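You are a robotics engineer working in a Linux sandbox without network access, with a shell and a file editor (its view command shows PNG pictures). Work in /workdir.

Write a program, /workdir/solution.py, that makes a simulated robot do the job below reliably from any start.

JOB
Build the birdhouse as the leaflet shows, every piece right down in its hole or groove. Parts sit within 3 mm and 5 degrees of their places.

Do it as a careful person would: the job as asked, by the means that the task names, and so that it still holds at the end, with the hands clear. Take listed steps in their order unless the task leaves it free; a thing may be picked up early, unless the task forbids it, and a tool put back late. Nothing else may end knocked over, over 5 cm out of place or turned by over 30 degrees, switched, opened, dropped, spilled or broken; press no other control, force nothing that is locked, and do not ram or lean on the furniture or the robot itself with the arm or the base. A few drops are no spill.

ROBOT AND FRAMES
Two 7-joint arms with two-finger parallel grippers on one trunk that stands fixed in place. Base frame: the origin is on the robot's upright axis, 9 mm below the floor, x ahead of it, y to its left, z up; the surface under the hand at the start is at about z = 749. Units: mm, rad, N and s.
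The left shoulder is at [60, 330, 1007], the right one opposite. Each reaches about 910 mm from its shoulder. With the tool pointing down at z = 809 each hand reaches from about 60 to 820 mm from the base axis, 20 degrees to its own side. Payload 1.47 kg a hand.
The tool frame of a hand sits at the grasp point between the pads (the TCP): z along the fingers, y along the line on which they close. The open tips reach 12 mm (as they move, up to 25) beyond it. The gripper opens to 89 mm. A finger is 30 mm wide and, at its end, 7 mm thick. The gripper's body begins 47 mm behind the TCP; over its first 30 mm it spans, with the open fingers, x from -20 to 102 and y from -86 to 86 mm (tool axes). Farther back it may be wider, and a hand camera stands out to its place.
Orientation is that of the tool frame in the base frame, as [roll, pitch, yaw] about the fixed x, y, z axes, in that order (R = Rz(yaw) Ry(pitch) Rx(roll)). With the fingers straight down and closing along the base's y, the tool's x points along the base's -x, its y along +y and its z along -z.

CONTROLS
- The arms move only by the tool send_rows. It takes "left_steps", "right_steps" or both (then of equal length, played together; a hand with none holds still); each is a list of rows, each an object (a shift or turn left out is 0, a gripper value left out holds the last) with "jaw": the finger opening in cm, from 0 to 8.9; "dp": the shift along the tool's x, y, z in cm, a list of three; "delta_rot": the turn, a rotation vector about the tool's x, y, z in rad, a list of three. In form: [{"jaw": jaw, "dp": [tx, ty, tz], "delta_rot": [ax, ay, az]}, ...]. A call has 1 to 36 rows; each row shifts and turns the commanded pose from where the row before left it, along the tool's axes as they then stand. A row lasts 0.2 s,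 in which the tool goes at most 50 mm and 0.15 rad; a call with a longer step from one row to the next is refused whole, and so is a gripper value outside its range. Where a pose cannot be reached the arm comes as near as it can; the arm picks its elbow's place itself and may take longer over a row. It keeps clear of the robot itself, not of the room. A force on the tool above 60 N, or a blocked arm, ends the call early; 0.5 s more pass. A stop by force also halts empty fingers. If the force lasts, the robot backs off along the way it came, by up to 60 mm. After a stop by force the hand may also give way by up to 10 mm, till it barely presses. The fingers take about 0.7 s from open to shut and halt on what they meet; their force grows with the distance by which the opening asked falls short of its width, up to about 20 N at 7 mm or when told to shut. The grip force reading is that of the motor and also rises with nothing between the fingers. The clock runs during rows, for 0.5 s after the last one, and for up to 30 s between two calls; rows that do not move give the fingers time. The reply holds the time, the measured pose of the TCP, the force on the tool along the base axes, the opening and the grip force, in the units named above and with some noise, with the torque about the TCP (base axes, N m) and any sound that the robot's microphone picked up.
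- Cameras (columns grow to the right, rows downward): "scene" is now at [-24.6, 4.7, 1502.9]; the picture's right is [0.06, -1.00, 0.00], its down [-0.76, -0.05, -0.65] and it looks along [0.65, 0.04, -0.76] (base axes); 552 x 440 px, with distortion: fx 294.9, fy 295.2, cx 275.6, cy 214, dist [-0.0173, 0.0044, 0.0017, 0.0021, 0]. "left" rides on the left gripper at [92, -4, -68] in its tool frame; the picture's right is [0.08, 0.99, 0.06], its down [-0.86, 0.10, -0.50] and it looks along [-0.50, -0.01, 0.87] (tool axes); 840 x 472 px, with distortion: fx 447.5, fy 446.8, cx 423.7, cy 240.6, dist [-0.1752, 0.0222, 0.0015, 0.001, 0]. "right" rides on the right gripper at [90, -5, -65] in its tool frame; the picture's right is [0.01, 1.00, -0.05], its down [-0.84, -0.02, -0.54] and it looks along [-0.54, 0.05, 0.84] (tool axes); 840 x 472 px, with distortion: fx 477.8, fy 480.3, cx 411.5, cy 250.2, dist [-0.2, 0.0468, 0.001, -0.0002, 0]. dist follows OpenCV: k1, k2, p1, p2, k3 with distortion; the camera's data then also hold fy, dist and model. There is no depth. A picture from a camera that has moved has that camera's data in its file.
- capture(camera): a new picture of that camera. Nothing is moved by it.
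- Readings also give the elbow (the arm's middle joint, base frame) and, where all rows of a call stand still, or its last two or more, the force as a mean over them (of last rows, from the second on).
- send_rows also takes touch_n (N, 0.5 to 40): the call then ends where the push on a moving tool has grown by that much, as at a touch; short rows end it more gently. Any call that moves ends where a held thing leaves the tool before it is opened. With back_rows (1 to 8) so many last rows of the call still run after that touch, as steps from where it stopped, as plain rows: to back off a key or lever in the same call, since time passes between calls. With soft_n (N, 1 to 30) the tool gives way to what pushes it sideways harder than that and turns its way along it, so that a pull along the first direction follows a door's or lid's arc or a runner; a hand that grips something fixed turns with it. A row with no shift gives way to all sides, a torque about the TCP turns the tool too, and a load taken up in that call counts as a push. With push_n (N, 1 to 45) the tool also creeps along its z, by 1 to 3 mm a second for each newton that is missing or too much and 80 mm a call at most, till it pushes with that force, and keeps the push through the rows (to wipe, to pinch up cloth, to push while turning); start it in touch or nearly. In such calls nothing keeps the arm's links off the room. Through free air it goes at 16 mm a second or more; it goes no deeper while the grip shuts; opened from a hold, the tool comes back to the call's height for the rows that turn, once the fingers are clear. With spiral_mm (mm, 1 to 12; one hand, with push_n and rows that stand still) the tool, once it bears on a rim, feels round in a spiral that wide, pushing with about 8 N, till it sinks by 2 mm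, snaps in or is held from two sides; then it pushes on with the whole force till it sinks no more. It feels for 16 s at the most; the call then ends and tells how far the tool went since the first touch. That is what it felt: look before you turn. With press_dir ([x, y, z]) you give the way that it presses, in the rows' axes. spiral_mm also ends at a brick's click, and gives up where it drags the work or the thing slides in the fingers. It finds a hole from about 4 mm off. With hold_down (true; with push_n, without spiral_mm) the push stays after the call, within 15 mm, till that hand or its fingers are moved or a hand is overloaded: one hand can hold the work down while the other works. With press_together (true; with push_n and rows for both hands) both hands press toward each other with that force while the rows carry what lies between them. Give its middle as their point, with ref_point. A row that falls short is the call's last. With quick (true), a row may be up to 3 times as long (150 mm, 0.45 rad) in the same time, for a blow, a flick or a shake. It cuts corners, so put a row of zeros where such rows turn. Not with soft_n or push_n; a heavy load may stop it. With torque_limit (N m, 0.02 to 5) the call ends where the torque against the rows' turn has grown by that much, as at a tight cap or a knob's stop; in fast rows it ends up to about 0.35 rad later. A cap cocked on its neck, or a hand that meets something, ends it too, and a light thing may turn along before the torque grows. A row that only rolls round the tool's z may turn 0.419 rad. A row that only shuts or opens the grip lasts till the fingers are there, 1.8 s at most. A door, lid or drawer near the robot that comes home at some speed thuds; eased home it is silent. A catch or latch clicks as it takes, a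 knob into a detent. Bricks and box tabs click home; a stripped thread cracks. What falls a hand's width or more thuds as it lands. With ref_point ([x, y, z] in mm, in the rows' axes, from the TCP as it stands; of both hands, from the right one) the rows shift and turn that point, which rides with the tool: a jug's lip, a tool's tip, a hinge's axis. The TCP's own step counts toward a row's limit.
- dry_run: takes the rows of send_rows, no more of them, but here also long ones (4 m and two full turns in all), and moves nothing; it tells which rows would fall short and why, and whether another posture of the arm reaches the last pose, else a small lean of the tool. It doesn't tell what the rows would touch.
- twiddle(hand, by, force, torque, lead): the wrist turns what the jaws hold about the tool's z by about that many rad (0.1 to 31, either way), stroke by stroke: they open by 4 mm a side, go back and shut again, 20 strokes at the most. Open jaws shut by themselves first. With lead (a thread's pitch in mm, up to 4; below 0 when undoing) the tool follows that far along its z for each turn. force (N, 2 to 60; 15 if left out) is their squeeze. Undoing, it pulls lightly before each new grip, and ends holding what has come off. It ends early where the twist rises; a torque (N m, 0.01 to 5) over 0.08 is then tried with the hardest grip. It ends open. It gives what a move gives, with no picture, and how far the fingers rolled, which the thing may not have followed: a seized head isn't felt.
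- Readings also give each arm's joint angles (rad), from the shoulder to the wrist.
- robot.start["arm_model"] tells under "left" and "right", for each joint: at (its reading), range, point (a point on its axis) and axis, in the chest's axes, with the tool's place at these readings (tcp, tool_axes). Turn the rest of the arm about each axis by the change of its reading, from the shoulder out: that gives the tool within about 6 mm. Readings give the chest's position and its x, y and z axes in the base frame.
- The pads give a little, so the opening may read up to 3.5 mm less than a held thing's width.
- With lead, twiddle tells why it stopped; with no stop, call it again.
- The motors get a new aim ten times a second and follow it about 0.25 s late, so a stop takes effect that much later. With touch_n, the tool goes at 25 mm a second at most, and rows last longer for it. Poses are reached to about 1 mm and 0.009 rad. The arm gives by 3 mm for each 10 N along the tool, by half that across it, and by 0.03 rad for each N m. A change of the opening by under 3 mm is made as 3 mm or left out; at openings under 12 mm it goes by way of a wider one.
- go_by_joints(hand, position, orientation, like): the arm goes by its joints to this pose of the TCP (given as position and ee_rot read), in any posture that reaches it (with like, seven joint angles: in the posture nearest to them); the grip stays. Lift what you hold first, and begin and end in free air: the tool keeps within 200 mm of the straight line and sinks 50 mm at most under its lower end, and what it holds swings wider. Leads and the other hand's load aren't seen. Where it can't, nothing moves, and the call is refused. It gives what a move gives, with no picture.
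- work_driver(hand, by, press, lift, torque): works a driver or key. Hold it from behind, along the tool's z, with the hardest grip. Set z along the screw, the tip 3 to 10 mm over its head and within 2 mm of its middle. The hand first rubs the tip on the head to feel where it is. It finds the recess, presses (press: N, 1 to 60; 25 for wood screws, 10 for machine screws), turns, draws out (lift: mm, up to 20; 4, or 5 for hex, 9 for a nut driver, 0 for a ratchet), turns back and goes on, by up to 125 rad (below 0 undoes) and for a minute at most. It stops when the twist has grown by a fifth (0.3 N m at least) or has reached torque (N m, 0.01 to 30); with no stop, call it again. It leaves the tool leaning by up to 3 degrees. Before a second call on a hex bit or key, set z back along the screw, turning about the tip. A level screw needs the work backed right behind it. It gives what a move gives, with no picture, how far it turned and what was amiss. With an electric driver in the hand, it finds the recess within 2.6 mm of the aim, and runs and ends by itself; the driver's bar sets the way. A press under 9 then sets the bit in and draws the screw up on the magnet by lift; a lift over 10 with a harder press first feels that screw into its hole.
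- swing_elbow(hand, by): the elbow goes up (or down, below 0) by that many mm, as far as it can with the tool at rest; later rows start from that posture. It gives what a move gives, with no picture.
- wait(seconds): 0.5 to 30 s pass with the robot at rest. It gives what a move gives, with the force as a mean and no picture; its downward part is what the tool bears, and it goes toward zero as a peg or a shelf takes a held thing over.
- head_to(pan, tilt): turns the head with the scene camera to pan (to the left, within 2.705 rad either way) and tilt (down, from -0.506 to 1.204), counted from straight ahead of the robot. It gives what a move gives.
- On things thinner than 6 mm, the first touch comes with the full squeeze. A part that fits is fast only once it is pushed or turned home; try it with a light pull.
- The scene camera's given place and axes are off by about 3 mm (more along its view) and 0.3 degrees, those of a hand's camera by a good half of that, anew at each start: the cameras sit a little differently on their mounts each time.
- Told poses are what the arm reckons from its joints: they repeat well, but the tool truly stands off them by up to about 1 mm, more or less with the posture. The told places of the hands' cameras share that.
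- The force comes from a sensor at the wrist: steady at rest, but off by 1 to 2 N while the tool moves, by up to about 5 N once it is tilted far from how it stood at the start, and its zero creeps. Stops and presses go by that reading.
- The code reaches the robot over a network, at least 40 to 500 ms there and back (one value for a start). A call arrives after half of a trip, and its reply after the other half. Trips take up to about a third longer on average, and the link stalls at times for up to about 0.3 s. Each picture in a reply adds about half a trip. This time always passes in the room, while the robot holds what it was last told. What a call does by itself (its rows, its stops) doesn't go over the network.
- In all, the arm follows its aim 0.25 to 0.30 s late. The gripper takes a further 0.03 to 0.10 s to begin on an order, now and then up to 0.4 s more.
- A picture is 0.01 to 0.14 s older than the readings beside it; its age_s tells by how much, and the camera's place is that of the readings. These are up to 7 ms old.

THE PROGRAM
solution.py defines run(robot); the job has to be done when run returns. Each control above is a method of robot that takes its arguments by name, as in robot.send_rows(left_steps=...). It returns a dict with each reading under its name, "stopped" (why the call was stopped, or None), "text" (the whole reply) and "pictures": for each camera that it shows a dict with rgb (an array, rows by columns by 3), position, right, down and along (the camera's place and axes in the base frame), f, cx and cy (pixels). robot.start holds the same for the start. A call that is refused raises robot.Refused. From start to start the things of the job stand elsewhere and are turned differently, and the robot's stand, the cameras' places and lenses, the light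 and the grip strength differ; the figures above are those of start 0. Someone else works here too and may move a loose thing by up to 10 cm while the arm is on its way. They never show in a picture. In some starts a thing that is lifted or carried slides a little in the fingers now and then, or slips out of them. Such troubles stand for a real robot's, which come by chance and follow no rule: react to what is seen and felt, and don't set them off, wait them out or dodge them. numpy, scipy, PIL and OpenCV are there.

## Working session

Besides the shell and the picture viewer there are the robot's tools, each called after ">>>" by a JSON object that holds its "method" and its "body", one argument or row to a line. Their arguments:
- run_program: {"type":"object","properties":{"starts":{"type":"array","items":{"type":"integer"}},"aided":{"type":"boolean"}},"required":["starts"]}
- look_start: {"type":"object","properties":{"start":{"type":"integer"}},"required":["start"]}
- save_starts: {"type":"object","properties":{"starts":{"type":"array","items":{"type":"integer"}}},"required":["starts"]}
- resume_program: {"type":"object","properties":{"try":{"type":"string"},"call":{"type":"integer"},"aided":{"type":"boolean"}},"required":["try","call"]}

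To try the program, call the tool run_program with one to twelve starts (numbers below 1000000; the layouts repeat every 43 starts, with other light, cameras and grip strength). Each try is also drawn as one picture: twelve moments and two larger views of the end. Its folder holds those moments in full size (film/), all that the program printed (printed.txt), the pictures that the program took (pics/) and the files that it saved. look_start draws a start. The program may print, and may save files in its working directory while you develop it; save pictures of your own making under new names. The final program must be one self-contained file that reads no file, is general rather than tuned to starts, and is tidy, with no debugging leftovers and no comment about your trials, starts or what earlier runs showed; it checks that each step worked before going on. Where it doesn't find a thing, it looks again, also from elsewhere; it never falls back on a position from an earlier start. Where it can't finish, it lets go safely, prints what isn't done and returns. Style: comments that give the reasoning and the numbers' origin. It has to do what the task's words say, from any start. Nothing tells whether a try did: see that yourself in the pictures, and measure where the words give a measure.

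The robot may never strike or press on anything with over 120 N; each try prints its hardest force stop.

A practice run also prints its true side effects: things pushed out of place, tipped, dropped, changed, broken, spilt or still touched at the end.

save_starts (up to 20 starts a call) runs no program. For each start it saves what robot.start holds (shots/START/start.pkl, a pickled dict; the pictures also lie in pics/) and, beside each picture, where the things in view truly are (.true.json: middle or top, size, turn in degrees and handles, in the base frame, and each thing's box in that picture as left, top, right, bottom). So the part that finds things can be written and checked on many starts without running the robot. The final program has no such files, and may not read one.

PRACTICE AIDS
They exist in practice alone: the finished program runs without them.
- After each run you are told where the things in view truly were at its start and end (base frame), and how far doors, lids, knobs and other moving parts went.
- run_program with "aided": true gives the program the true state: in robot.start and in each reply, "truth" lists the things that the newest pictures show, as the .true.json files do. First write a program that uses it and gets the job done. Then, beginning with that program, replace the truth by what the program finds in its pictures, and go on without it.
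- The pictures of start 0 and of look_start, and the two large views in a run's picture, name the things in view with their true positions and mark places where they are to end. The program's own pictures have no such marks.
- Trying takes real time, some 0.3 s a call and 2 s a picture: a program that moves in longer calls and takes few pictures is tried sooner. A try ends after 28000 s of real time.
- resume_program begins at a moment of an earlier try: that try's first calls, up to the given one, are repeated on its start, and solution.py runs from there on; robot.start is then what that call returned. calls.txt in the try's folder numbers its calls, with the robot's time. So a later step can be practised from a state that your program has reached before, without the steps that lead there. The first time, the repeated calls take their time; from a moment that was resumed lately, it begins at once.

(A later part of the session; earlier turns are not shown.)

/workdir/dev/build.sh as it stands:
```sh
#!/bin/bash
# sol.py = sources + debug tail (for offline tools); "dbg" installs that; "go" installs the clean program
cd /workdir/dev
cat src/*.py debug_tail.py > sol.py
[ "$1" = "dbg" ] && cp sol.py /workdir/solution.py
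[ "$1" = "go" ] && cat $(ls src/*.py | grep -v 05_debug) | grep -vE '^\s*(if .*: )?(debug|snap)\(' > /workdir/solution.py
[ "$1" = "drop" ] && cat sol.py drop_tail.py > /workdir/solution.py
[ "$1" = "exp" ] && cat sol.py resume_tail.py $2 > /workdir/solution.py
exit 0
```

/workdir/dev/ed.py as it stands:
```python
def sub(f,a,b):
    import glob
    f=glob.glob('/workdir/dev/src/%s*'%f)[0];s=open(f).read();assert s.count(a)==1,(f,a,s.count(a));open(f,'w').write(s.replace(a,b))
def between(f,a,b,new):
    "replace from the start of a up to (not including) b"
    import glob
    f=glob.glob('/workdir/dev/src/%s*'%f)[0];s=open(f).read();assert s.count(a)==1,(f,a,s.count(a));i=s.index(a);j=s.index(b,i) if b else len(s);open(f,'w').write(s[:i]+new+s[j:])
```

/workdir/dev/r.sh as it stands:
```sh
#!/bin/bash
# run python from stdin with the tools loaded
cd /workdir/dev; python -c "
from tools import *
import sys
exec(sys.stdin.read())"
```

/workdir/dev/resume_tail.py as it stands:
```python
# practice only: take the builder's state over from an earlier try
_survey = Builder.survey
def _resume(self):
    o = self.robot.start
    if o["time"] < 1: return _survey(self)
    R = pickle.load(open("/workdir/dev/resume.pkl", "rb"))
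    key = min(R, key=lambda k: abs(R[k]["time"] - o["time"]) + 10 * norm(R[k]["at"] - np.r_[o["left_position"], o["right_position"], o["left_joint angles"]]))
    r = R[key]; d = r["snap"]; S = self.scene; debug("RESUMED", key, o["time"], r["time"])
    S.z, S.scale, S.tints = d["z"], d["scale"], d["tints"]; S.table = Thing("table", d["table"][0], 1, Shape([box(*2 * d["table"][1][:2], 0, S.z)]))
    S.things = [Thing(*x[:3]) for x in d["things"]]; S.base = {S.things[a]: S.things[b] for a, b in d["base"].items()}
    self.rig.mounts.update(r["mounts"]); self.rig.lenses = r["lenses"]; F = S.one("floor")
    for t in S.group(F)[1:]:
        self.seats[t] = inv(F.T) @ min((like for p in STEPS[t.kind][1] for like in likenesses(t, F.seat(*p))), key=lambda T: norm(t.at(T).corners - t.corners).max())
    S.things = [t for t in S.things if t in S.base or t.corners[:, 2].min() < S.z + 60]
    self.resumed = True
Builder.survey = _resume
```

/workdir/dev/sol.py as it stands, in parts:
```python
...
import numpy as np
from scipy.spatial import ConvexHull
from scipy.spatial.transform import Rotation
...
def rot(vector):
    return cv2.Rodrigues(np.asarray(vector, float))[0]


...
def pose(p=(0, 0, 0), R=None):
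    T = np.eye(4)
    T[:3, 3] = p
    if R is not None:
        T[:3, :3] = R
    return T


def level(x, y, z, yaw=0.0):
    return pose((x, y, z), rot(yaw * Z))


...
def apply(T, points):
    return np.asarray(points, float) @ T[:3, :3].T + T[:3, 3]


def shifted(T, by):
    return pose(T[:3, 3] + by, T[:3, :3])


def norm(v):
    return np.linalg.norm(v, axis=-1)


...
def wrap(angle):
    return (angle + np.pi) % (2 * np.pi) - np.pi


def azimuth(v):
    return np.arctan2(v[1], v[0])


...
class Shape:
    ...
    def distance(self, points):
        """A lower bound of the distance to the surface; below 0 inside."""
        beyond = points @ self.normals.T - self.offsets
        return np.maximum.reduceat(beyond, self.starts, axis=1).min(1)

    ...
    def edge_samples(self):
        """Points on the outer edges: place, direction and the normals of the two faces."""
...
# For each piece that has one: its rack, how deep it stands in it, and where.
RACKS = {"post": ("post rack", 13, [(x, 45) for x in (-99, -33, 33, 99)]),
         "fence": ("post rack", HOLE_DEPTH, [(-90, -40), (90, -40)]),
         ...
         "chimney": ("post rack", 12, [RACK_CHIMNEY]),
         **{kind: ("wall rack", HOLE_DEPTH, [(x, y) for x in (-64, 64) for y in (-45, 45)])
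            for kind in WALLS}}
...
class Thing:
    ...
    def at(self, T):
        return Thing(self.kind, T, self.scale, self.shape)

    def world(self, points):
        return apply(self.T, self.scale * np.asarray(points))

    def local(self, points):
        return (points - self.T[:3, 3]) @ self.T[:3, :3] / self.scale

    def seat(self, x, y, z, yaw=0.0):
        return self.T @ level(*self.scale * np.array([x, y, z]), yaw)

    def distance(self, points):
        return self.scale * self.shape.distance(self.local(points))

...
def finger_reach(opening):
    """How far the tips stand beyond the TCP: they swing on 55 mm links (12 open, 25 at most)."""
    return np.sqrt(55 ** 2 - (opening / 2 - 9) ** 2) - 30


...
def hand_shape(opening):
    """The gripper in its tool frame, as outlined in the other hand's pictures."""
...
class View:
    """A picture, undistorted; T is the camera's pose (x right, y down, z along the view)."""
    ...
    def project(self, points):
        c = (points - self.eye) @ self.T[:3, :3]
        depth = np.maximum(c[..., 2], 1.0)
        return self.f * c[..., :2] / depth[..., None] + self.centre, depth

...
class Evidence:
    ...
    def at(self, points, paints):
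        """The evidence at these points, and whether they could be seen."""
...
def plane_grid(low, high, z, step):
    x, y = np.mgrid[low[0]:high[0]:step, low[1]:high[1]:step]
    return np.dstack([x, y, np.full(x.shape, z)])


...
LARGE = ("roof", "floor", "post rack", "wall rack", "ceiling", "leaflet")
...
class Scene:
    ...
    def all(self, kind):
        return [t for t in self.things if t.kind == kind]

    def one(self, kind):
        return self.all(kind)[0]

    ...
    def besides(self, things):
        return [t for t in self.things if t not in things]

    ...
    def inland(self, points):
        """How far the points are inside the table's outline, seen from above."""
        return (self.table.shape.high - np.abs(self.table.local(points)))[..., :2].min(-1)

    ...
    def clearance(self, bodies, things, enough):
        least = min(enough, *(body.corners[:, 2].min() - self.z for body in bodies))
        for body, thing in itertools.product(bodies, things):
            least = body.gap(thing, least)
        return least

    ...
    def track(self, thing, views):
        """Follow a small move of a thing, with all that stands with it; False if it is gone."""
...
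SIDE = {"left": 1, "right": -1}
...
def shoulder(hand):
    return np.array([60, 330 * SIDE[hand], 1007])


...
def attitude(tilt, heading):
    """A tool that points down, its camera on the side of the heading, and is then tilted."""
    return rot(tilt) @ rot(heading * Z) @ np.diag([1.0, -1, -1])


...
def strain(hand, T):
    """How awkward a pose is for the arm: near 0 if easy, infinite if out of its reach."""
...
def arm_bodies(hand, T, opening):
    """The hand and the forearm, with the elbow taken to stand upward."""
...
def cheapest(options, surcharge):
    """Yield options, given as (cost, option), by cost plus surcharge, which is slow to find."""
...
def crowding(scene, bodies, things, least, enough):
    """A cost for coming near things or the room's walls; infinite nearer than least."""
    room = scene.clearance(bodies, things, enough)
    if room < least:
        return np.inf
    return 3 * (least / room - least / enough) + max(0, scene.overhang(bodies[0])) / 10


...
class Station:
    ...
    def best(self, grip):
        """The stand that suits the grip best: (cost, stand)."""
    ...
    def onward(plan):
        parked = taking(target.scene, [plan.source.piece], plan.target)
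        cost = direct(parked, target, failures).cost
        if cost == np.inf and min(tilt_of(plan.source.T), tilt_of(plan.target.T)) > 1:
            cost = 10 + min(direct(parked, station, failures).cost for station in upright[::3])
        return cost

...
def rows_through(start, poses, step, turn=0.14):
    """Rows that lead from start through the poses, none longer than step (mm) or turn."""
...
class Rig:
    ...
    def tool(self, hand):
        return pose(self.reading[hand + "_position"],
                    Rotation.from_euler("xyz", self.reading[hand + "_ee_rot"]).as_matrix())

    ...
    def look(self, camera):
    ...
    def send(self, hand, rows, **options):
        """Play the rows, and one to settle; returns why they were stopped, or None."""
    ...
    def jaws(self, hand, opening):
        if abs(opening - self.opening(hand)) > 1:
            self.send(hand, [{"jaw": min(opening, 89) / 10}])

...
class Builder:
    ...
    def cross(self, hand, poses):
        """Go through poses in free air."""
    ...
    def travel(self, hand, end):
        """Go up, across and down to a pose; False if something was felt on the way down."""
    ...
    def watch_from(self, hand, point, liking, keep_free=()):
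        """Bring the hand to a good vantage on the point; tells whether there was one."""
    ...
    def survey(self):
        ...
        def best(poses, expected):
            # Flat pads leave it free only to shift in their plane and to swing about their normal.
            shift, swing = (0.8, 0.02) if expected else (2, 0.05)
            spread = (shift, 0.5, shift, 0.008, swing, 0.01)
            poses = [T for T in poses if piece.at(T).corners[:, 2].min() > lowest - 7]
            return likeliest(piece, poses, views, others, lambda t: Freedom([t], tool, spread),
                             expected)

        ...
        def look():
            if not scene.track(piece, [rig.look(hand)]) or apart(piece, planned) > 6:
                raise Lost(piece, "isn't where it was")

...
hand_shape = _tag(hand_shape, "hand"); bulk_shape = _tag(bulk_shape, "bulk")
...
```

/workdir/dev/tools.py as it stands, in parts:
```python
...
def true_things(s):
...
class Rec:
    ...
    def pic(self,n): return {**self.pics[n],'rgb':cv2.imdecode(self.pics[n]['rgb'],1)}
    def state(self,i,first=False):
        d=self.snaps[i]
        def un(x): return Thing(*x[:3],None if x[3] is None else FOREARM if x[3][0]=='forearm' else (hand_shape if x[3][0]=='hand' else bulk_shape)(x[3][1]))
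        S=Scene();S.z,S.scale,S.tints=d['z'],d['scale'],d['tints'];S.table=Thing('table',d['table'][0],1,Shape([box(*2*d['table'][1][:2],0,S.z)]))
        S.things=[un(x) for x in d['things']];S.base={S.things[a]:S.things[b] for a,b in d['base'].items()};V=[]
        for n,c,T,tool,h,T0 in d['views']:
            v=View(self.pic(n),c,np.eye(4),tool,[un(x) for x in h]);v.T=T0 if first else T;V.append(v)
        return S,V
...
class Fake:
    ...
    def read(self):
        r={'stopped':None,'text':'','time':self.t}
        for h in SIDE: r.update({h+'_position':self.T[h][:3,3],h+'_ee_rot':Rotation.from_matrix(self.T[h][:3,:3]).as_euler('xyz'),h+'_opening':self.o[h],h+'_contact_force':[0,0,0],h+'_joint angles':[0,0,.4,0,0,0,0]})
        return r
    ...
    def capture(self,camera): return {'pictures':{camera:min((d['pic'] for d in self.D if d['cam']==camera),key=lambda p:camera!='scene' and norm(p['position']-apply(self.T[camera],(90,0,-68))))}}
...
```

```bash
cd /workdir/dev; cp -r src src_016; cat > src/65_strokes.py <<'E'
# ----------------------------------------------------------------------------------------------
# Planning for a fallen piece that no grip suits: it is slid clear under the fingertips. A flat
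# wall is too wide for the jaws; it is slid up to a block's side and tipped up against it.
# ----------------------------------------------------------------------------------------------

# The tool's poses, the jaws' opening meanwhile, and the pose in which the piece should end.
Stroke = namedtuple("Stroke", "hand tools opening outcome sliding")
NO_STROKE = (np.inf, None)
RUN_UP = 6  # mm between a wall and its block, and the finger and the wall, before the tipping


def height_map(things, points):
    """The height of the things over each of the points, or else its own."""
    flat = points.reshape(-1, 3)
    eye, heights = flat.mean(0) + 1e5 * Z, flat[:, 2].copy()
    for thing in things:
        near = norm((flat - thing.middle)[:, :2]) < thing.radius
        entries = thing.shape.entries(thing.local(eye), thing.local(flat[near])).min(1)
        heights[near] = np.maximum(heights[near], eye[2] - 1e5 * entries)
    return heights.reshape(points.shape[:-1])


def best_stroke(scene, piece, options):
    """Of the options, each a cost and a stroke, the one that the arm does best."""
    def closeness(stroke):
        bodies = [body for T in stroke.tools[::2] + stroke.tools[-1:]
                  for body in arm_bodies(stroke.hand, shifted(T, 3 * Z), stroke.opening)]
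        return crowding(scene, bodies, scene.besides([piece]), 3, 25)

    options = [(cost + max(strain(s.hand, shifted(T, 20 * Z)) for T in s.tools[::4] + s.tools[-1:]),
                s) for cost, s in options]
    return next(cheapest(options, closeness), NO_STROKE)


class Slides:
    """A lattice of turns and shifts of a lying piece, with the cost of the best way to each."""
    # The fingertips can turn it only while it slides: by 0.01 rad for each mm.
    STEP, TURNS, SPAN = 8, 72, 36

    def __init__(self, scene, piece):
        self.scene, self.piece = scene, piece
        foot, half = np.r_[piece.middle[:2], scene.z], self.SPAN * self.STEP + 160
        grid = plane_grid(foot - half, foot + half, scene.z, 2)
        heights = np.where(scene.inland(grid) > 10, height_map(scene.besides([piece]), grid), 1e4)
        self.top = height_map([piece], grid[norm(grid - foot) < 8]).max()

        @lru_cache(None)
        def distances(z):
            inside, outside = (cv2.distanceTransform(side.astype(np.uint8), cv2.DIST_L2, 5)
                               for side in (heights > z, heights <= z))
            return 2 * (outside - inside)

        def room(offset, z):
            """At each shift, how far a point so far off the middle is from anything over z."""
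            u, v = np.round(offset[:2] / 2).astype(int) + 80
            return distances(2 * round(z / 2))[u::4, v::4][:2 * self.SPAN + 1, :2 * self.SPAN + 1]

        rim = piece.world(piece.shape.edge_samples()[0][::9])
        turned = [(rim - foot) @ self.move((k, 0, 0))[:3, :3].T for k in range(self.TURNS)]
        self.room, self.room_below = (
            np.array([np.min([room(p, scene.z + 3 + aloft * max(p[2], 0)) for p in points], 0)
                      for points in turned]) for aloft in (1, 0))
        self.room_above = room(0 * Z, self.top + 45)  # where the gripper's body begins
        toll = 0.3 * np.exp(-np.maximum(self.room, -20) / 2) + np.exp(2 - self.room_above / 10)
        turn, i, j = np.mgrid[-1:2, -1:2, -1:2]
        self.steps = np.where(i | j, 0.05 * np.hypot(i, j) + 0.03 * np.abs(turn), 1e9)
        self.costs, before = np.full(toll.shape, 1e9), None
        self.costs[0, self.SPAN, self.SPAN] = 0
        toll[:, 0] = toll[:, :, 0] = 1e9  # only the turns go round
        toll[toll > 100] = 1e9
        while not np.array_equal(self.costs, before):
            before = self.costs
            nearest = ndimage.grey_erosion(before, structure=-self.steps, mode="wrap")
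            self.costs = np.minimum(before, nearest + toll)
        self.costs[self.costs >= 1e9] = np.inf

    def move(self, node):
        shift = self.STEP * (np.array(node[1:]) - self.SPAN)
        turned = level(*self.piece.middle + np.r_[shift, 0], 2 * np.pi * node[0] / self.TURNS)
        return turned @ pose(-self.piece.middle)

    def node(self, middle, turn):
        i, j = np.round((middle - self.piece.middle)[:2] / self.STEP).astype(int) + self.SPAN
        inside = 0 <= min(i, j) <= max(i, j) <= 2 * self.SPAN
        return (round(turn / (2 * np.pi) * self.TURNS) % self.TURNS, i * inside, j * inside)

    def stroke(self, node):
        """The best stroke toward a node. It ends early if the piece slides off something."""
        way = [node]
        while self.costs[way[-1]] > 0:
            around = (np.argwhere(self.steps) - 1 + way[-1]) % self.costs.shape
            way.append(tuple(around[(self.costs[tuple(around.T)] + self.steps.ravel()).argmin()]))
        way.reverse()
        if len(way) < 2 or min(self.room[n] for n in way) < min(self.room[way[0]], 0) - 2:
            return NO_STROKE
        piece, options = self.piece, []
        if self.room_below[way[0]] < -4:
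            way = way[:1 + np.argmax([self.room_below[n] > 8 or n == node for n in way])]
        moves, spot = [self.move(n) for n in way], np.r_[piece.middle[:2], self.top]
        ways = [(opening, lean * axis) for opening, axis in ((50, Y), (0, Y), (0, X))
                for lean in (0, 0.25, -0.25, 0.5, -0.5)]
        for k, (opening, lean) in itertools.product(range(12), ways):
            R = attitude(0 * Z, azimuth(piece.T[:3, 2]) + k * np.pi / 6) @ rot(lean)
            both = spot + np.outer((-1, 1), R[:, 1]) * (opening / 2 + 8)
            if not opening or np.abs(piece.distance(both)).max() < 5:
                corners = hand_shape(opening).corners @ R.T
                T = pose(spot - corners[corners[:, 2] < corners[:, 2].min() + 0.1].mean(0), R)
                options += [(3 * norm(lean) + (not opening),
                             Stroke(hand, [M @ T for M in moves], opening, moves[-1] @ piece.T, True))
                            for hand in SIDE]
        return best_stroke(self.scene, piece, options)

    def into_the_open(self):
        """The best stroke to a place where a hand has more room."""
        free = np.minimum(self.room_below, self.room_above - 50)
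        shifts = self.STEP * (np.moveaxis(np.indices(free.shape[1:]), 0, -1) - self.SPAN)
        far = np.min([norm(shifts + (self.piece.middle - shoulder(hand))[:2]) for hand in SIDE], 0)
        costs = self.costs + 60 / np.clip(free, 0.1, 40) + np.exp((far - 680) / 50)
        costs[(free < 2) | (norm(shifts) < 20)] = np.inf
        options = []
        for _ in range(12):
            node = np.unravel_index(costs.argmin(), costs.shape)
            options.append((costs[node], node))
            costs[:, norm(shifts - shifts[node[1:]]) < 40] = np.inf
        for _, node in cheapest(options, lambda node: self.stroke(node)[0]):
            return self.stroke(node)[1]
        return None


def hinges(scene):
    """Frames along the feet of the blocks' sides, x pointing into the block."""
    for block in map(scene.one, ("floor", "post rack", "wall rack")):
        for k in range(4):
            depth, length = np.roll(block.scale * block.shape.high[:2], k)
            yield from (block.seat(0, 0, 0, k * np.pi / 2) @ pose((-depth, y, 0))
                        for y in np.arange(20 - length, length - 20, 12))


def tipping(scene, wall, hinge, edge):
    """The stroke that pushes a flat wall up to a hinge and tips it upright. edge is the direction,
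    in the wall's frame, of the edge that it will stand on."""
    length, thickness = wall.scale * np.abs([edge, Y]) @ (wall.shape.high - wall.shape.low)
    up = np.sign(wall.T[2, 1]) * Y
    flat = (pose((-length / 2, 0, thickness / 2), np.array([edge, np.cross(up, edge), up]))
            @ pose(-wall.scale * wall.shape.middle))
    angles = np.linspace(0, np.pi / 2, 19)
    # Its foot backs away from the block by its thickness as it turns.
    moves = [hinge @ pose(-thickness * np.sin(a) * X, rot(a * Y)) for a in angles]
    if scene.clearance([wall.at(M @ flat) for M in moves[::3]], scene.besides([wall]), 0) < -1:
        return NO_STROKE
    # The fingertip bears on the middle of the far edge, and keeps pressing by closing in on it.
    points = [apply(moves[0], (-length - 2 * RUN_UP, 0, thickness / 2))]
    points += [apply(M, (1.5 + 2.2 * a - length, 0, thickness / 2)) for a, M in zip(angles, moves)]
    options = []
    for k, hand in itertools.product(range(4), SIDE):
        half = (15.5, 6.5)[k % 2]  # of the shut tips, which lean so that their front is 2 mm higher
        lean = hinge[:3, :3] @ rot(-Y / half)
        R, front = lean @ attitude(0 * Z, k * np.pi / 2), lean @ (half, 0, -finger_reach(0))
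        options.append((half / 10, Stroke(hand, [pose(p - front, R) for p in points], 0,
                                          moves[-1] @ flat, False)))
    return best_stroke(scene, wall, options)


def raising(slides, onward):
    """The next stroke to stand a wall up; onward gives the cost of going on from a pose."""
    scene, wall = slides.scene, slides.piece
    options = []
    for hinge, edge in itertools.product(hinges(scene), (X, -X, Z, -Z)):
        middle = apply(hinge, -(wall.scale * wall.shape.middle[2] + RUN_UP) * X + 3 * Z)
        turn = wrap(azimuth(hinge[:3, 0]) - azimuth(wall.T[:3, :3] @ edge))
        off = np.abs((middle - wall.middle) @ hinge[:3, :3])
        node = None if (off < (RUN_UP + 2, 9, 3)).all() and abs(turn) < 0.15 else slides.node(middle, turn)
        options.append((2 + slides.costs[node] if node else 0, (hinge, edge, node)))

    def surcharge(option):
        hinge, edge, node = option
        cost, stroke = tipping(scene, wall, hinge, edge)
        cost += onward(stroke.outcome) if stroke else 0
        return cost + slides.stroke(node)[0] if node and cost < np.inf else cost

    for _, (hinge, edge, node) in cheapest(options, surcharge):
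        return (slides.stroke(node) if node else tipping(scene, wall, hinge, edge))[1]
    return None


E
python - <<'E'
from ed import *
sub('10','from scipy.spatial import ConvexHull','from scipy import ndimage\nfrom scipy.spatial import ConvexHull')
E
cat > e1.py <<'E'
def _b(self):
    self.survey(); S = self.scene; rig = self.rig; h = "right"
    w = min(S.all("window wall"), key=lambda t: t.middle[2]); rack = S.one("wall rack")
    def truth(tag):
        tr = self.robot.capture(camera="left")["truth"]
        a = min((t for t in tr if "window" in t["name"]), key=lambda t: t["centre"][0]); b = [t for t in tr if "wall block" in t["name"]]
        print(tag, a["centre"], a["yaw"], a["tilt"], b and (b[0]["centre"], b[0]["yaw"]), "tool", rig.tool(h)[:3, 3].round(1), rig.reading[h + "_contact_force"], bool(rig.reading["stopped"]))
    hinge = min(hinges(S), key=lambda H: norm(H[:2, 3] - (509, -309)))
    edge = max((X, -X, Z, -Z), key=lambda e: hinge[:3, 0] @ w.T[:3, :3] @ e)
    sl = Slides(S, w); st = sl.stroke(sl.node(apply(hinge, -52 * X), wrap(azimuth(hinge[:3, 0]) - azimuth(w.T[:3, :3] @ edge))))[1]
    tp = tipping(S, w, hinge, edge)[1]; print(st.hand, tp.hand, edge)
    self.watch_from("left", hinge[:3, 3], lambda c: 3 * abs(c[:3, 2] @ hinge[:3, 0]), arm_bodies(h, st.tools[0], 60) + arm_bodies(h, tp.tools[-1], 60) + arm_bodies(h, tp.tools[0], 60))
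    self.travel(h, shifted(st.tools[0], 40 * Z)); rig.jaws(h, st.opening); self.move(h, [shifted(st.tools[0], 5 * Z)], 10)
    self.move(h, [shifted(rig.tool(h), -10 * Z)], 1, touch_n=3)
    rig.send(h, rows_through(st.tools[0], st.tools[1:], 6, 0.06), push_n=4); truth("dragged")
    self.move(h, [shifted(rig.tool(h), 20 * Z)], 3); truth("lifted")
    self.travel(h, shifted(tp.tools[0], 40 * Z)); rig.jaws(h, 0); self.move(h, [shifted(tp.tools[0], 5 * Z)], 10)
    self.move(h, [shifted(rig.tool(h), -10 * Z)], 0.5, touch_n=3); truth("touch"); print(tp.tools[0][:3, 3])
    self.move(h, [tp.tools[0]], 1); truth("start")
    for part in (tp.tools[1:2], tp.tools[2:4], tp.tools[4:8], tp.tools[8:14], tp.tools[14:]):
        self.move(h, part, 3); truth("arc %s" % part[-1][:3, 3].round(1))
    self.move(h, [shifted(rig.tool(h), 10 * Z)], 1); truth("lifted")
    self.move(h, [shifted(rig.tool(h), 30 * Z)], 10); truth("lifted")
Builder.build = _b
E
./build.sh exp e1.py; ./r.sh <<'E'
print(sorted(round(true_things(s)[0].scale,2) for s in range(43)))
S,V=Rec(22,'016').state(68);w = min(S.all("window wall"), key=lambda t: t.middle[2])
t=time.time();sl=Slides(S,w);print(time.time()-t,np.isfinite(sl.costs).mean())
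hinge = min(hinges(S), key=lambda H: norm(H[:2, 3] - (509, -309)))
edge = max((X, -X, Z, -Z), key=lambda e: hinge[:3, 0] @ w.T[:3, :3] @ e)
c,st = sl.stroke(sl.node(apply(hinge, -52 * X), wrap(azimuth(hinge[:3, 0]) - azimuth(w.T[:3, :3] @ edge))));print(time.time()-t,c,st.hand,st.opening,np.array(st.tools)[:,:3,3])
c,st=tipping(S,w,hinge,edge);print(time.time()-t,c,st.hand,np.array(st.tools)[::3,:3,3],st.tools[0],st.outcome)
E
```

```text
[np.float64(0.93), np.float64(0.93), np.float64(0.94), np.float64(0.94), np.float64(0.94), np.float64(0.94), np.float64(0.94), np.float64(0.94), np.float64(0.95), np.float64(0.95), np.float64(0.96), np.float64(0.96), np.float64(0.96), np.float64(0.97), np.float64(0.97), np.float64(0.98), np.float64(0.98), np.float64(0.99), np.float64(0.99), np.float64(0.99), np.float64(0.99), np.float64(1.0), np.float64(1.0), np.float64(1.0), np.float64(1.0), np.float64(1.01), np.float64(1.01), np.float64(1.01), np.float64(1.02), np.float64(1.03), np.float64(1.04), np.float64(1.04), np.float64(1.04), np.float64(1.05), np.float64(1.05), np.float64(1.05), np.float64(1.06), np.float64(1.06), np.float64(1.06), np.float64(1.07), np.float64(1.07), np.float64(1.07), np.float64(1.08)]
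1.1176879405975342 0.22015283250974751
1.286283016204834 0.5940618298649327 right 50 [[ 433.03 -248.97  771.07]
 [ 433.03 -256.97  771.07]
 [ 433.03 -264.97  771.07]
 [ 433.03 -272.97  771.07]
 [ 441.03 -280.97  771.07]
 [ 449.03 -288.97  771.07]
 [ 457.03 -296.97  771.07]]
1.3269164562225342 2.103742942204363 right [[ 397.98 -285.82  769.31]
 [ 412.33 -289.27  784.81]
 [ 419.   -290.87  806.63]
 [ 430.96 -293.75  825.46]
 [ 447.34 -297.69  840.03]
 [ 466.97 -302.41  849.43]
 [ 488.48 -307.58  853.07]] [[   0.23    0.96    0.15  397.98]
 [   0.97   -0.23   -0.04 -285.82]
 [   0.      0.15   -0.99  769.31]
 [   0.      0.      0.      1.  ]] [[  -0.23    0.97   -0.    505.67]
 [  -0.97   -0.23    0.   -311.71]
 [   0.      0.      1.    743.55]
 [   0.      0.      0.      1.  ]]
```

```bash
cd /workdir/dev; python - <<'E'
from ed import *
sub('65','''            yield from (block.seat(0, 0, 0, k * np.pi / 2) @ pose((-depth, y, 0))
                        for y in np.arange(20 - length, length - 20, 12))''','''            T = level(*block.T[:2, 3], scene.z, azimuth(block.T[:3, 0]) + k * np.pi / 2)
            yield from (T @ pose((-depth, y, 0)) for y in np.arange(20 - length, length - 20, 12))''')
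E
./build.sh exp e1.py; ./r.sh <<'E'
r=Rec(22,'016')
for i in (0,20,40,50,54,60,68):
    d=r.snaps[i];print(i,d['z'],[(t[0],round(t[1][2,3]-d['z'],2)) for t in d['things'] if t[0] in LARGE])
E
```

```text
0 741.9183929367447 [('roof', np.float64(0.0)), ('floor', np.float64(1.2)), ('post rack', np.float64(0.91)), ('wall rack', np.float64(0.95)), ('ceiling', np.float64(0.37)), ('leaflet', np.float64(1.98))]
20 741.9183929367447 [('roof', np.float64(0.28)), ('floor', np.float64(0.77)), ('post rack', np.float64(0.6)), ('wall rack', np.float64(1.23)), ('ceiling', np.float64(1.43)), ('leaflet', np.float64(4.59))]
40 741.9183929367447 [('roof', np.float64(0.28)), ('floor', np.float64(0.69)), ('post rack', np.float64(1.24)), ('wall rack', np.float64(1.23)), ('ceiling', np.float64(1.43)), ('leaflet', np.float64(4.59))]
50 741.9183929367447 [('roof', np.float64(0.27)), ('floor', np.float64(0.89)), ('post rack', np.float64(0.53)), ('wall rack', np.float64(1.38)), ('ceiling', np.float64(1.26)), ('leaflet', np.float64(4.59))]
54 741.9183929367447 [('roof', np.float64(0.27)), ('floor', np.float64(0.89)), ('post rack', np.float64(0.53)), ('wall rack', np.float64(1.38)), ('ceiling', np.float64(1.26)), ('leaflet', np.float64(4.08))]
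60 741.9183929367447 [('roof', np.float64(0.28)), ('floor', np.float64(0.44)), ('post rack', np.float64(0.53)), ('wall rack', np.float64(1.45)), ('ceiling', np.float64(1.26)), ('leaflet', np.float64(4.08))]
68 741.9183929367447 [('roof', np.float64(0.28)), ('floor', np.float64(0.44)), ('post rack', np.float64(0.54)), ('wall rack', np.float64(1.63)), ('ceiling', np.float64(1.62)), ('leaflet', np.float64(4.41))]
```

>>> {"method": "resume_program", "body": {
  "try": "016_start22",
  "call": 271,
  "aided": true
}}

```text
start 22: the program ran to its end; ended at 607 s after 40 calls; force stops 0; side effects: house wall was dropped, not set down; picture: runs/018_start22/film.png
truly, at the start (base frame, mm): birdhouse floor middle [515.0, -49.0, 753.0], turned -107.0 degrees; grooved corner post middle [690.0, 327.0, 809.0], turned 90.0 degrees; grooved corner post middle [690.0, 265.0, 809.0], turned 90.0 degrees; grooved corner post middle [689.0, 204.0, 809.0], turned 90.0 degrees; grooved corner post middle [689.0, 143.0, 809.0], turned 90.0 degrees; pink door wall middle [623.0, -254.0, 798.0], turned 77.0 degrees; cream window wall middle [595.0, -369.0, 798.0], turned 77.0 degrees; green plain wall middle [542.0, -234.0, 798.0], turned 77.0 degrees; cream window wall middle [514.0, -350.0, 798.0], turned 77.0 degrees; picket fence middle [611.0, 319.0, 776.0], turned 90.0 degrees; picket fence middle [610.0, 152.0, 776.0], turned 90.0 degrees; yellow perch middle [389.0, -230.0, 769.0], turned 155.0 degrees; pine ceiling board middle [325.0, -375.0, 758.0], turned -32.0 degrees; blue roof middle [429.0, 266.0, 783.0], turned -98.0 degrees; red chimney middle [338.0, -40.0, 763.0], turned 127.0 degrees; wall block middle [568.0, -302.0, 754.0],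 turned -103.0 degrees
truly, at the end (base frame, mm): birdhouse floor middle [513.0, -49.0, 753.0], turned -107.0 degrees; grooved corner post middle [503.0, 7.0, 807.0], turned 73.0 degrees; grooved corner post middle [472.0, -90.0, 807.0], turned 163.0 degrees; grooved corner post middle [600.0, -24.0, 807.0], turned 163.0 degrees; grooved corner post middle [569.0, -121.0, 807.0], turned 73.0 degrees; pink door wall middle [629.0, -255.0, 798.0], turned 76.0 degrees; cream window wall middle [597.0, -370.0, 798.0], turned 76.0 degrees; green plain wall middle [564.0, -201.0, 768.0], turned -113.0 degrees; cream window wall middle [467.0, -298.0, 745.0], turned 76.0 degrees; picket fence middle [611.0, 319.0, 776.0], turned 90.0 degrees; picket fence middle [610.0, 152.0, 776.0], turned 90.0 degrees; yellow perch middle [260.0, -123.0, 752.0], turned -2.0 degrees; pine ceiling board middle [325.0, -375.0, 758.0], turned -32.0 degrees; blue roof middle [429.0, 266.0, 783.0], turned -98.0 degrees; red chimney middle [338.0, -40.0, 763.0], turned 127.0 degrees; wall block middle [570.0, -302.0, 754.0], turned -104.0 degrees
right right [-0. -0. -1.]
dragged [457.0, -296.0, 745.0] 76.0 90 ([568.0, -302.0, 754.0], -103.0) tool [ 458.  -297.4  771.3] [-1.0, 1.9, 4.4] False
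lifted [457.0, -296.0, 745.0] 76.0 90 ([568.0, -302.0, 754.0], -103.0) tool [ 457.5 -297.8  790.2] [-0.1, 0.3, 0.1] False
touch [457.0, -296.0, 745.0] 76.0 90 ([568.0, -302.0, 754.0], -103.0) tool [ 398.6 -286.4  767.5] [-0.2, 0.5, 0.1] True
[ 397.97912583 -285.82135999  767.67539131]
start [457.0, -296.0, 745.0] 76.0 90 ([568.0, -302.0, 754.0], -103.0) tool [ 397.2 -285.6  767.9] [0.0, 0.4, 0.3] False
arc [ 411.1 -289.   767.7] [466.0, -298.0, 745.0] 76.0 90 ([569.0, -302.0, 754.0], -104.0) tool [ 410.8 -288.8  767.8] [-2.3, 0.3, 0.3] False
arc [ 412.3 -289.3  783.2] [467.0, -298.0, 745.0] 76.0 90 ([570.0, -302.0, 754.0], -104.0) tool [ 413.3 -288.9  783.3] [-0.2, 0.3, -0.3] False
arc [ 422.4 -291.7  811.7] [467.0, -298.0, 745.0] 76.0 90 ([570.0, -302.0, 754.0], -104.0) tool [ 422.2 -291.9  811.3] [-0.3, 0.3, 0.0] False
arc [ 453.6 -299.2  842.1] [467.0, -298.0, 745.0] 76.0 90 ([570.0, -302.0, 754.0], -104.0) tool [ 452.7 -299.7  842.1] [-0.4, 0.4, -0.2] False
arc [ 495.8 -309.3  851.3] [467.0, -298.0, 745.0] 76.0 90 ([570.0, -302.0, 754.0], -104.0) tool [ 496.1 -309.1  851.1] [-0.4, 0.3, 0.0] False
lifted [467.0, -298.0, 745.0] 76.0 90 ([570.0, -302.0, 754.0], -104.0) tool [ 496.  -308.9  861.5] [-0.3, 0.3, -0.3] False
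lifted [467.0, -298.0, 745.0] 76.0 90 ([570.0, -302.0, 754.0], -104.0) tool [ 496.1 -309.   891.8] [-0.2, 0.4, -0.3] False
The birdhouse is built.
cpu 2 pics 11 calls 40
```

```bash
cd /workdir/dev; ./r.sh <<'E'
r=Rec(22,'018');ims=[]
for n in (3,4,5,6):
    p=r.pic(n);v=View(p,'left',np.eye(4));u=v.project(np.array([418,-288,748.]))[0].astype(int);ims.append(cv2.resize(np.clip(v.rgb*1.5,0,255).astype(np.uint8)[u[1]-50:u[1]+30,u[0]-40:u[0]+40],None,fx=5,fy=5,interpolation=cv2.INTER_CUBIC))
grid(ims,4)
E
```

```text
(no output)
```

View /workdir/dev/a.png

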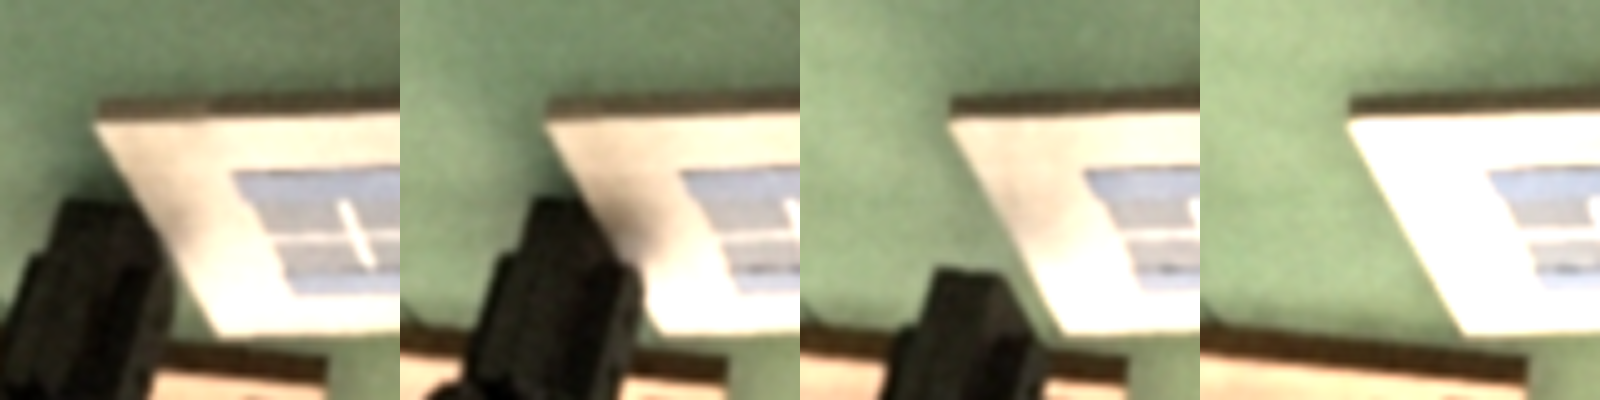

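```bash
cd /workdir/dev; python - <<'E'
s=open('e1.py').read()
i=s.index("    self.travel(h, shifted(tp.tools[0], 40 * Z))")
s=s[:i]+'''    H = hinge[:3, :3]
    for k, lam in ((1, 0.15), (1, 0.0), (2, 0.03)):
        half = (15.5, 6.5)[k % 2]; lean = H @ rot(-Y * lam)
        R = min((lean @ attitude(0 * Z, q * np.pi / 2) for q in (k, k + 2)), key=lambda R: strain(h, pose(w.middle, R)))
        T0 = pose(apply(hinge, (-98, 0, 1 + 2 * half * lam)) - lean @ (half, 0, -finger_reach(0)), R)
        self.travel(h, shifted(T0, 40 * Z)); rig.jaws(h, 0); self.move(h, [shifted(T0, 3 * Z)], 10)
        self.move(h, [shifted(rig.tool(h), -10 * Z)], 0.5, touch_n=3); truth("touch %s" % T0[2, 3].round(1))
        self.move(h, [shifted(rig.tool(h), 30 * H[:, 0])], 0.5, touch_n=1.8); truth("push")
        for dx, dz in ((1, 0), (0, 1), (0, 1), (1, 1), (0, 2), (0.5, 4), (1.5, 6)):
            self.move(h, [shifted(rig.tool(h), dx * H[:, 0] + dz * Z)], 1); truth(" %s %s" % (dx, dz))
        self.move(h, [shifted(rig.tool(h), -8 * H[:, 0])], 3)
Builder.build = _b
'''
open('e2.py','w').write(s)
E
./build.sh exp e2.py
```

```text
(no output)
```

>>> {"method": "resume_program", "body": {
  "try": "016_start22",
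  "call": 271,
  "aided": true
}}

```text
start 22: the program ran to its end; ended at 661 s after 88 calls; force stops 0; side effects: house wall was dropped, not set down; picture: runs/019_start22/film.png
truly, at the start (base frame, mm): birdhouse floor middle [515.0, -49.0, 753.0], turned -107.0 degrees; grooved corner post middle [690.0, 327.0, 809.0], turned 90.0 degrees; grooved corner post middle [690.0, 265.0, 809.0], turned 90.0 degrees; grooved corner post middle [689.0, 204.0, 809.0], turned 90.0 degrees; grooved corner post middle [689.0, 143.0, 809.0], turned 90.0 degrees; pink door wall middle [623.0, -254.0, 798.0], turned 77.0 degrees; cream window wall middle [595.0, -369.0, 798.0], turned 77.0 degrees; green plain wall middle [542.0, -234.0, 798.0], turned 77.0 degrees; cream window wall middle [514.0, -350.0, 798.0], turned 77.0 degrees; picket fence middle [611.0, 319.0, 776.0], turned 90.0 degrees; picket fence middle [610.0, 152.0, 776.0], turned 90.0 degrees; yellow perch middle [389.0, -230.0, 769.0], turned 155.0 degrees; pine ceiling board middle [325.0, -375.0, 758.0], turned -32.0 degrees; blue roof middle [429.0, 266.0, 783.0], turned -98.0 degrees; red chimney middle [338.0, -40.0, 763.0], turned 127.0 degrees; wall block middle [568.0, -302.0, 754.0], turned -103.0 degrees
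truly, at the end (base frame, mm): birdhouse floor middle [513.0, -49.0, 753.0], turned -107.0 degrees; grooved corner post middle [503.0, 7.0, 807.0], turned 73.0 degrees; grooved corner post middle [472.0, -90.0, 807.0], turned 163.0 degrees; grooved corner post middle [600.0, -24.0, 807.0], turned 163.0 degrees; grooved corner post middle [569.0, -121.0, 807.0], turned 73.0 degrees; pink door wall middle [632.0, -256.0, 798.0], turned 77.0 degrees; cream window wall middle [600.0, -370.0, 798.0], turned 77.0 degrees; green plain wall middle [566.0, -201.0, 768.0], turned -112.0 degrees; cream window wall middle [470.0, -299.0, 745.0], turned 77.0 degrees; picket fence middle [611.0, 319.0, 776.0], turned 90.0 degrees; picket fence middle [610.0, 152.0, 776.0], turned 90.0 degrees; yellow perch middle [260.0, -123.0, 752.0], turned -2.0 degrees; pine ceiling board middle [325.0, -375.0, 758.0], turned -32.0 degrees; blue roof middle [429.0, 266.0, 783.0], turned -98.0 degrees; red chimney middle [338.0, -40.0, 763.0], turned 127.0 degrees; wall block middle [574.0, -303.0, 754.0], turned -103.0 degrees
[-0.2, 0.4, 0.1] False
 0.5 4 [466.0, -298.0, 745.0] 77.0 90 ([570.0, -302.0, 754.0], -103.0) tool [ 413.8 -289.5  779.6] [-0.1, 0.3, 0.1] False
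 1.5 6 [466.0, -298.0, 745.0] 77.0 90 ([570.0, -302.0, 754.0], -103.0) tool [ 414.6 -289.7  786. ] [-0.4, 0.4, -0.2] False
touch 767.2 [466.0, -298.0, 745.0] 77.0 90 ([570.0, -302.0, 754.0], -103.0) tool [ 406.5 -288.7  767.3] [-0.2, 0.3, 0.2] True
push [467.0, -299.0, 745.0] 77.0 90 ([570.0, -302.0, 754.0], -103.0) tool [ 414.7 -290.6  767.4] [-0.6, 0.6, -0.2] True
 1 0 [467.0, -299.0, 745.0] 77.0 90 ([570.0, -302.0, 754.0], -103.0) tool [ 415.  -290.5  767.4] [-2.2, 0.5, 0.4] False
 0 1 [467.0, -299.0, 746.0] 77.0 89 ([570.0, -302.0, 754.0], -103.0) tool [ 415.1 -290.2  768.3] [-1.0, 0.6, -0.1] False
 0 1 [467.0, -299.0, 746.0] 77.0 89 ([571.0, -302.0, 754.0], -103.0) tool [ 415.  -290.2  769.2] [-0.5, 0.5, -0.3] False
 1 1 [467.0, -299.0, 746.0] 76.0 89 ([571.0, -302.0, 754.0], -104.0) tool [ 415.7 -290.1  770.2] [-1.7, 0.7, -0.1] False
 0 2 [468.0, -299.0, 747.0] 76.0 88 ([572.0, -302.0, 754.0], -104.0) tool [ 416.4 -289.9  772.3] [-0.7, 0.6, -0.3] False
 0.5 4 [468.0, -299.0, 745.0] 76.0 90 ([572.0, -302.0, 754.0], -104.0) tool [ 416.6 -290.2  776.6] [0.0, 0.4, -0.2] False
 1.5 6 [468.0, -299.0, 745.0] 76.0 90 ([572.0, -302.0, 754.0], -104.0) tool [ 418.6 -291.   783. ] [-0.3, 0.4, 0.0] False
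touch 767.6 [468.0, -299.0, 745.0] 76.0 90 ([572.0, -302.0, 754.0], -104.0) tool [ 398.3 -285.9  767.5] [-0.1, 0.4, 0.3] True
push [469.0, -299.0, 745.0] 77.0 90 ([573.0, -302.0, 754.0], -103.0) tool [ 408.1 -288.4  767.9] [-0.4, 0.6, 0.2] True
 1 0 [469.0, -299.0, 745.0] 77.0 90 ([573.0, -303.0, 754.0], -103.0) tool [ 408.4 -288.3  767.7] [-1.7, 0.8, 0.4] False
 0 1 [469.0, -299.0, 746.0] 77.0 89 ([573.0, -303.0, 754.0], -103.0) tool [ 408.2 -288.3  768.7] [-1.0, 0.7, 0.1] False
 0 1 [469.0, -299.0, 745.0] 77.0 90 ([573.0, -303.0, 754.0], -103.0) tool [ 408.1 -288.4  769.8] [-0.1, 0.6, 0.0] False
 1 1 [470.0, -299.0, 746.0] 77.0 90 ([573.0, -303.0, 754.0], -103.0) tool [ 408.8 -288.3  770.4] [-1.9, 0.6, 0.0] False
 0 2 [470.0, -299.0, 745.0] 77.0 90 ([574.0, -303.0, 754.0], -103.0) tool [ 409.3 -288.3  772.9] [-0.1, 0.4, -0.1] False
 0.5 4 [470.0, -299.0, 745.0] 77.0 90 ([574.0, -303.0, 754.0], -103.0) tool [ 410.  -288.5  777.3] [-0.3, 0.5, 0.1] False
 1.5 6 [470.0, -299.0, 745.0] 77.0 90 ([574.0, -303.0, 754.0], -103.0) tool [ 411.  -288.6  784. ] [-0.5, 0.5, -0.1] False
The birdhouse is built.
cpu 3 pics 29 calls 88
```

```bash
cd /workdir/dev; python - <<'E'
from ed import *
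between('65','    # The fingertip bears on the middle','def raising','''    # The fingertip holds the far edge by friction alone. As the block gives way at 2 N, the finger
    # keeps closing in on it; and it goes by those whole millimetres that lie best on this spiral.
    start = apply(moves[0], (-length - 2 * RUN_UP, 0, 1))
    way, around = [0 * X], np.argwhere(np.ones((3, 3, 3))) - 1
    for a, M in zip(angles, moves):
        point = apply(M, (1.5 + SPI[0] * a - length, 0, 1)) + SPI[1] * np.sin(a) * hinge[:3, 0] - start
        way.append(min(point.round() + around, key=lambda p: norm((p - point) @ M[:3, :3] * (8, 1, 1))))
    options, opening = [], SPI[2]
    for k, hand in itertools.product(range(4), SIDE):
        R = hinge[:3, :3] @ attitude(0 * Z, k * np.pi / 2)
        front = hinge[:3, :3] @ ((15, opening / 2 + 7)[k % 2], 0, -finger_reach(opening))
        options.append((2 * (1 - k % 2), Stroke(hand, [pose(start + p - front, R) for p in way], opening,
                                  shifted(moves[-1] @ flat, SPI[1] * hinge[:3, 0]), False)))
    return best_stroke(scene, wall, options)


''')
sub('65','RUN_UP = 6','SPI = [1.5, 6, 14]\nRUN_UP = 6')
s=open('e1.py').read()
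i=s.index("    self.travel(h, shifted(tp.tools[0], 40 * Z))")
s=s[:i]+'''    for spi in ([1.5, 3, 14], [1.5, 7, 14], [1.5, 14, 14]):
        SPI[:] = spi
        S.track(rack, [rig.look("left"), rig.look("right")])
        hinge = min(hinges(S), key=lambda H: norm(H[:2, 3] - hinge[:2, 3])); tp = tipping(S, w, hinge, edge)[1]
        self.travel(h, shifted(tp.tools[0], 40 * Z)); rig.jaws(h, tp.opening); self.move(h, [shifted(tp.tools[0], 5 * Z)], 10)
        self.move(h, [shifted(rig.tool(h), -10 * Z)], 0.5, touch_n=3); truth("touch"); print(tp.tools[0][:3, 3])
        rig.send(h, rows_through(tp.tools[0], tp.tools[1:2], 3) + rows_through(tp.tools[1], tp.tools[2:], 14)); truth("arc %s" % spi)
        self.move(h, [shifted(rig.tool(h), 10 * Z)], 1); truth("lifted")
        self.move(h, [shifted(rig.tool(h), 30 * Z)], 10)
        if min(t["centre"][2] for t in self.robot.capture(camera="left")["truth"] if "window" in t["name"]) > 760: break
Builder.build = _b
'''
open('e2.py','w').write(s)
E
./build.sh exp e2.py
```

```text
(no output)
```

>>> {"method": "resume_program", "body": {
  "try": "016_start22",
  "call": 271,
  "aided": true
}}

```text
start 22: the program ran to its end; ended at 641 s after 60 calls; force stops 0; side effects: house wall was dropped, not set down; picture: runs/020_start22/film.png
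truly, at the start (base frame, mm): birdhouse floor middle [515.0, -49.0, 753.0], turned -107.0 degrees; grooved corner post middle [690.0, 327.0, 809.0], turned 90.0 degrees; grooved corner post middle [690.0, 265.0, 809.0], turned 90.0 degrees; grooved corner post middle [689.0, 204.0, 809.0], turned 90.0 degrees; grooved corner post middle [689.0, 143.0, 809.0], turned 90.0 degrees; pink door wall middle [623.0, -254.0, 798.0], turned 77.0 degrees; cream window wall middle [595.0, -369.0, 798.0], turned 77.0 degrees; green plain wall middle [542.0, -234.0, 798.0], turned 77.0 degrees; cream window wall middle [514.0, -350.0, 798.0], turned 77.0 degrees; picket fence middle [611.0, 319.0, 776.0], turned 90.0 degrees; picket fence middle [610.0, 152.0, 776.0], turned 90.0 degrees; yellow perch middle [389.0, -230.0, 769.0], turned 155.0 degrees; pine ceiling board middle [325.0, -375.0, 758.0], turned -32.0 degrees; blue roof middle [429.0, 266.0, 783.0], turned -98.0 degrees; red chimney middle [338.0, -40.0, 763.0], turned 127.0 degrees; wall block middle [568.0, -302.0, 754.0], turned -103.0 degrees
truly, at the end (base frame, mm): birdhouse floor middle [513.0, -49.0, 753.0], turned -107.0 degrees; grooved corner post middle [503.0, 7.0, 807.0], turned 73.0 degrees; grooved corner post middle [472.0, -90.0, 807.0], turned 163.0 degrees; grooved corner post middle [600.0, -24.0, 807.0], turned 163.0 degrees; grooved corner post middle [569.0, -121.0, 807.0], turned 73.0 degrees; pink door wall middle [643.0, -257.0, 798.0], turned 77.0 degrees; cream window wall middle [611.0, -371.0, 798.0], turned 76.0 degrees; green plain wall middle [577.0, -203.0, 768.0], turned -112.0 degrees; cream window wall middle [481.0, -297.0, 745.0], turned 77.0 degrees; picket fence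 middle [611.0, 319.0, 776.0], turned 90.0 degrees; picket fence middle [610.0, 152.0, 776.0], turned 90.0 degrees; yellow perch middle [260.0, -123.0, 752.0], turned -2.0 degrees; pine ceiling board middle [325.0, -375.0, 758.0], turned -32.0 degrees; blue roof middle [429.0, 266.0, 783.0], turned -98.0 degrees; red chimney middle [338.0, -40.0, 763.0], turned 127.0 degrees; wall block middle [585.0, -304.0, 754.0], turned -103.0 degrees
right right [-0. -0. -1.]
dragged [457.0, -296.0, 745.0] 76.0 90 ([568.0, -302.0, 754.0], -103.0) tool [ 457.1 -296.6  771.4] [-1.7, 1.4, 4.5] False
lifted [457.0, -296.0, 745.0] 76.0 90 ([568.0, -302.0, 754.0], -103.0) tool [ 456.6 -297.   790.5] [0.0, 0.6, 0.1] False
touch [457.0, -296.0, 745.0] 76.0 90 ([568.0, -302.0, 754.0], -103.0) tool [ 394.8 -284.2  768.4] [-0.4, 0.4, 0.6] True
[ 394.33000223 -284.54650094  767.88201727]
arc [1.5, 3, 14] [467.0, -297.0, 745.0] 77.0 90 ([571.0, -302.0, 754.0], -103.0) tool [ 493.4 -309.   854.6] [-0.2, 0.2, -0.1] False
lifted [467.0, -297.0, 745.0] 77.0 90 ([571.0, -302.0, 754.0], -103.0) tool [ 493.4 -308.7  865. ] [-0.1, 0.4, 0.1] False
touch [467.0, -297.0, 745.0] 77.0 90 ([571.0, -302.0, 754.0], -103.0) tool [ 397.3 -285.3  768.1] [-0.3, 0.3, 0.4] True
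[ 396.80804491 -284.95293092  767.88201727]
arc [1.5, 7, 14] [471.0, -297.0, 745.0] 77.0 90 ([576.0, -303.0, 754.0], -103.0) tool [ 499.9 -310.   854.7] [-0.3, 0.7, -0.2] False
lifted [471.0, -297.0, 745.0] 77.0 90 ([576.0, -303.0, 754.0], -103.0) tool [ 499.9 -309.8  865.1] [-0.1, 0.5, 0.0] False
touch [471.0, -297.0, 745.0] 77.0 90 ([576.0, -303.0, 754.0], -103.0) tool [ 401.1 -285.8  768.2] [-0.2, 0.3, 0.6] True
[ 401.24504127 -285.48042573  767.88201727]
arc [1.5, 14, 14] [481.0, -297.0, 745.0] 77.0 90 ([585.0, -304.0, 754.0], -103.0) tool [ 511.6 -311.9  854.4] [-0.3, 0.4, 0.2] False
lifted [481.0, -297.0, 745.0] 77.0 90 ([585.0, -304.0, 754.0], -103.0) tool [ 511.7 -311.6  864.6] [-0.1, 0.6, 0.1] False
The birdhouse is built.
cpu 3 pics 20 calls 60
```

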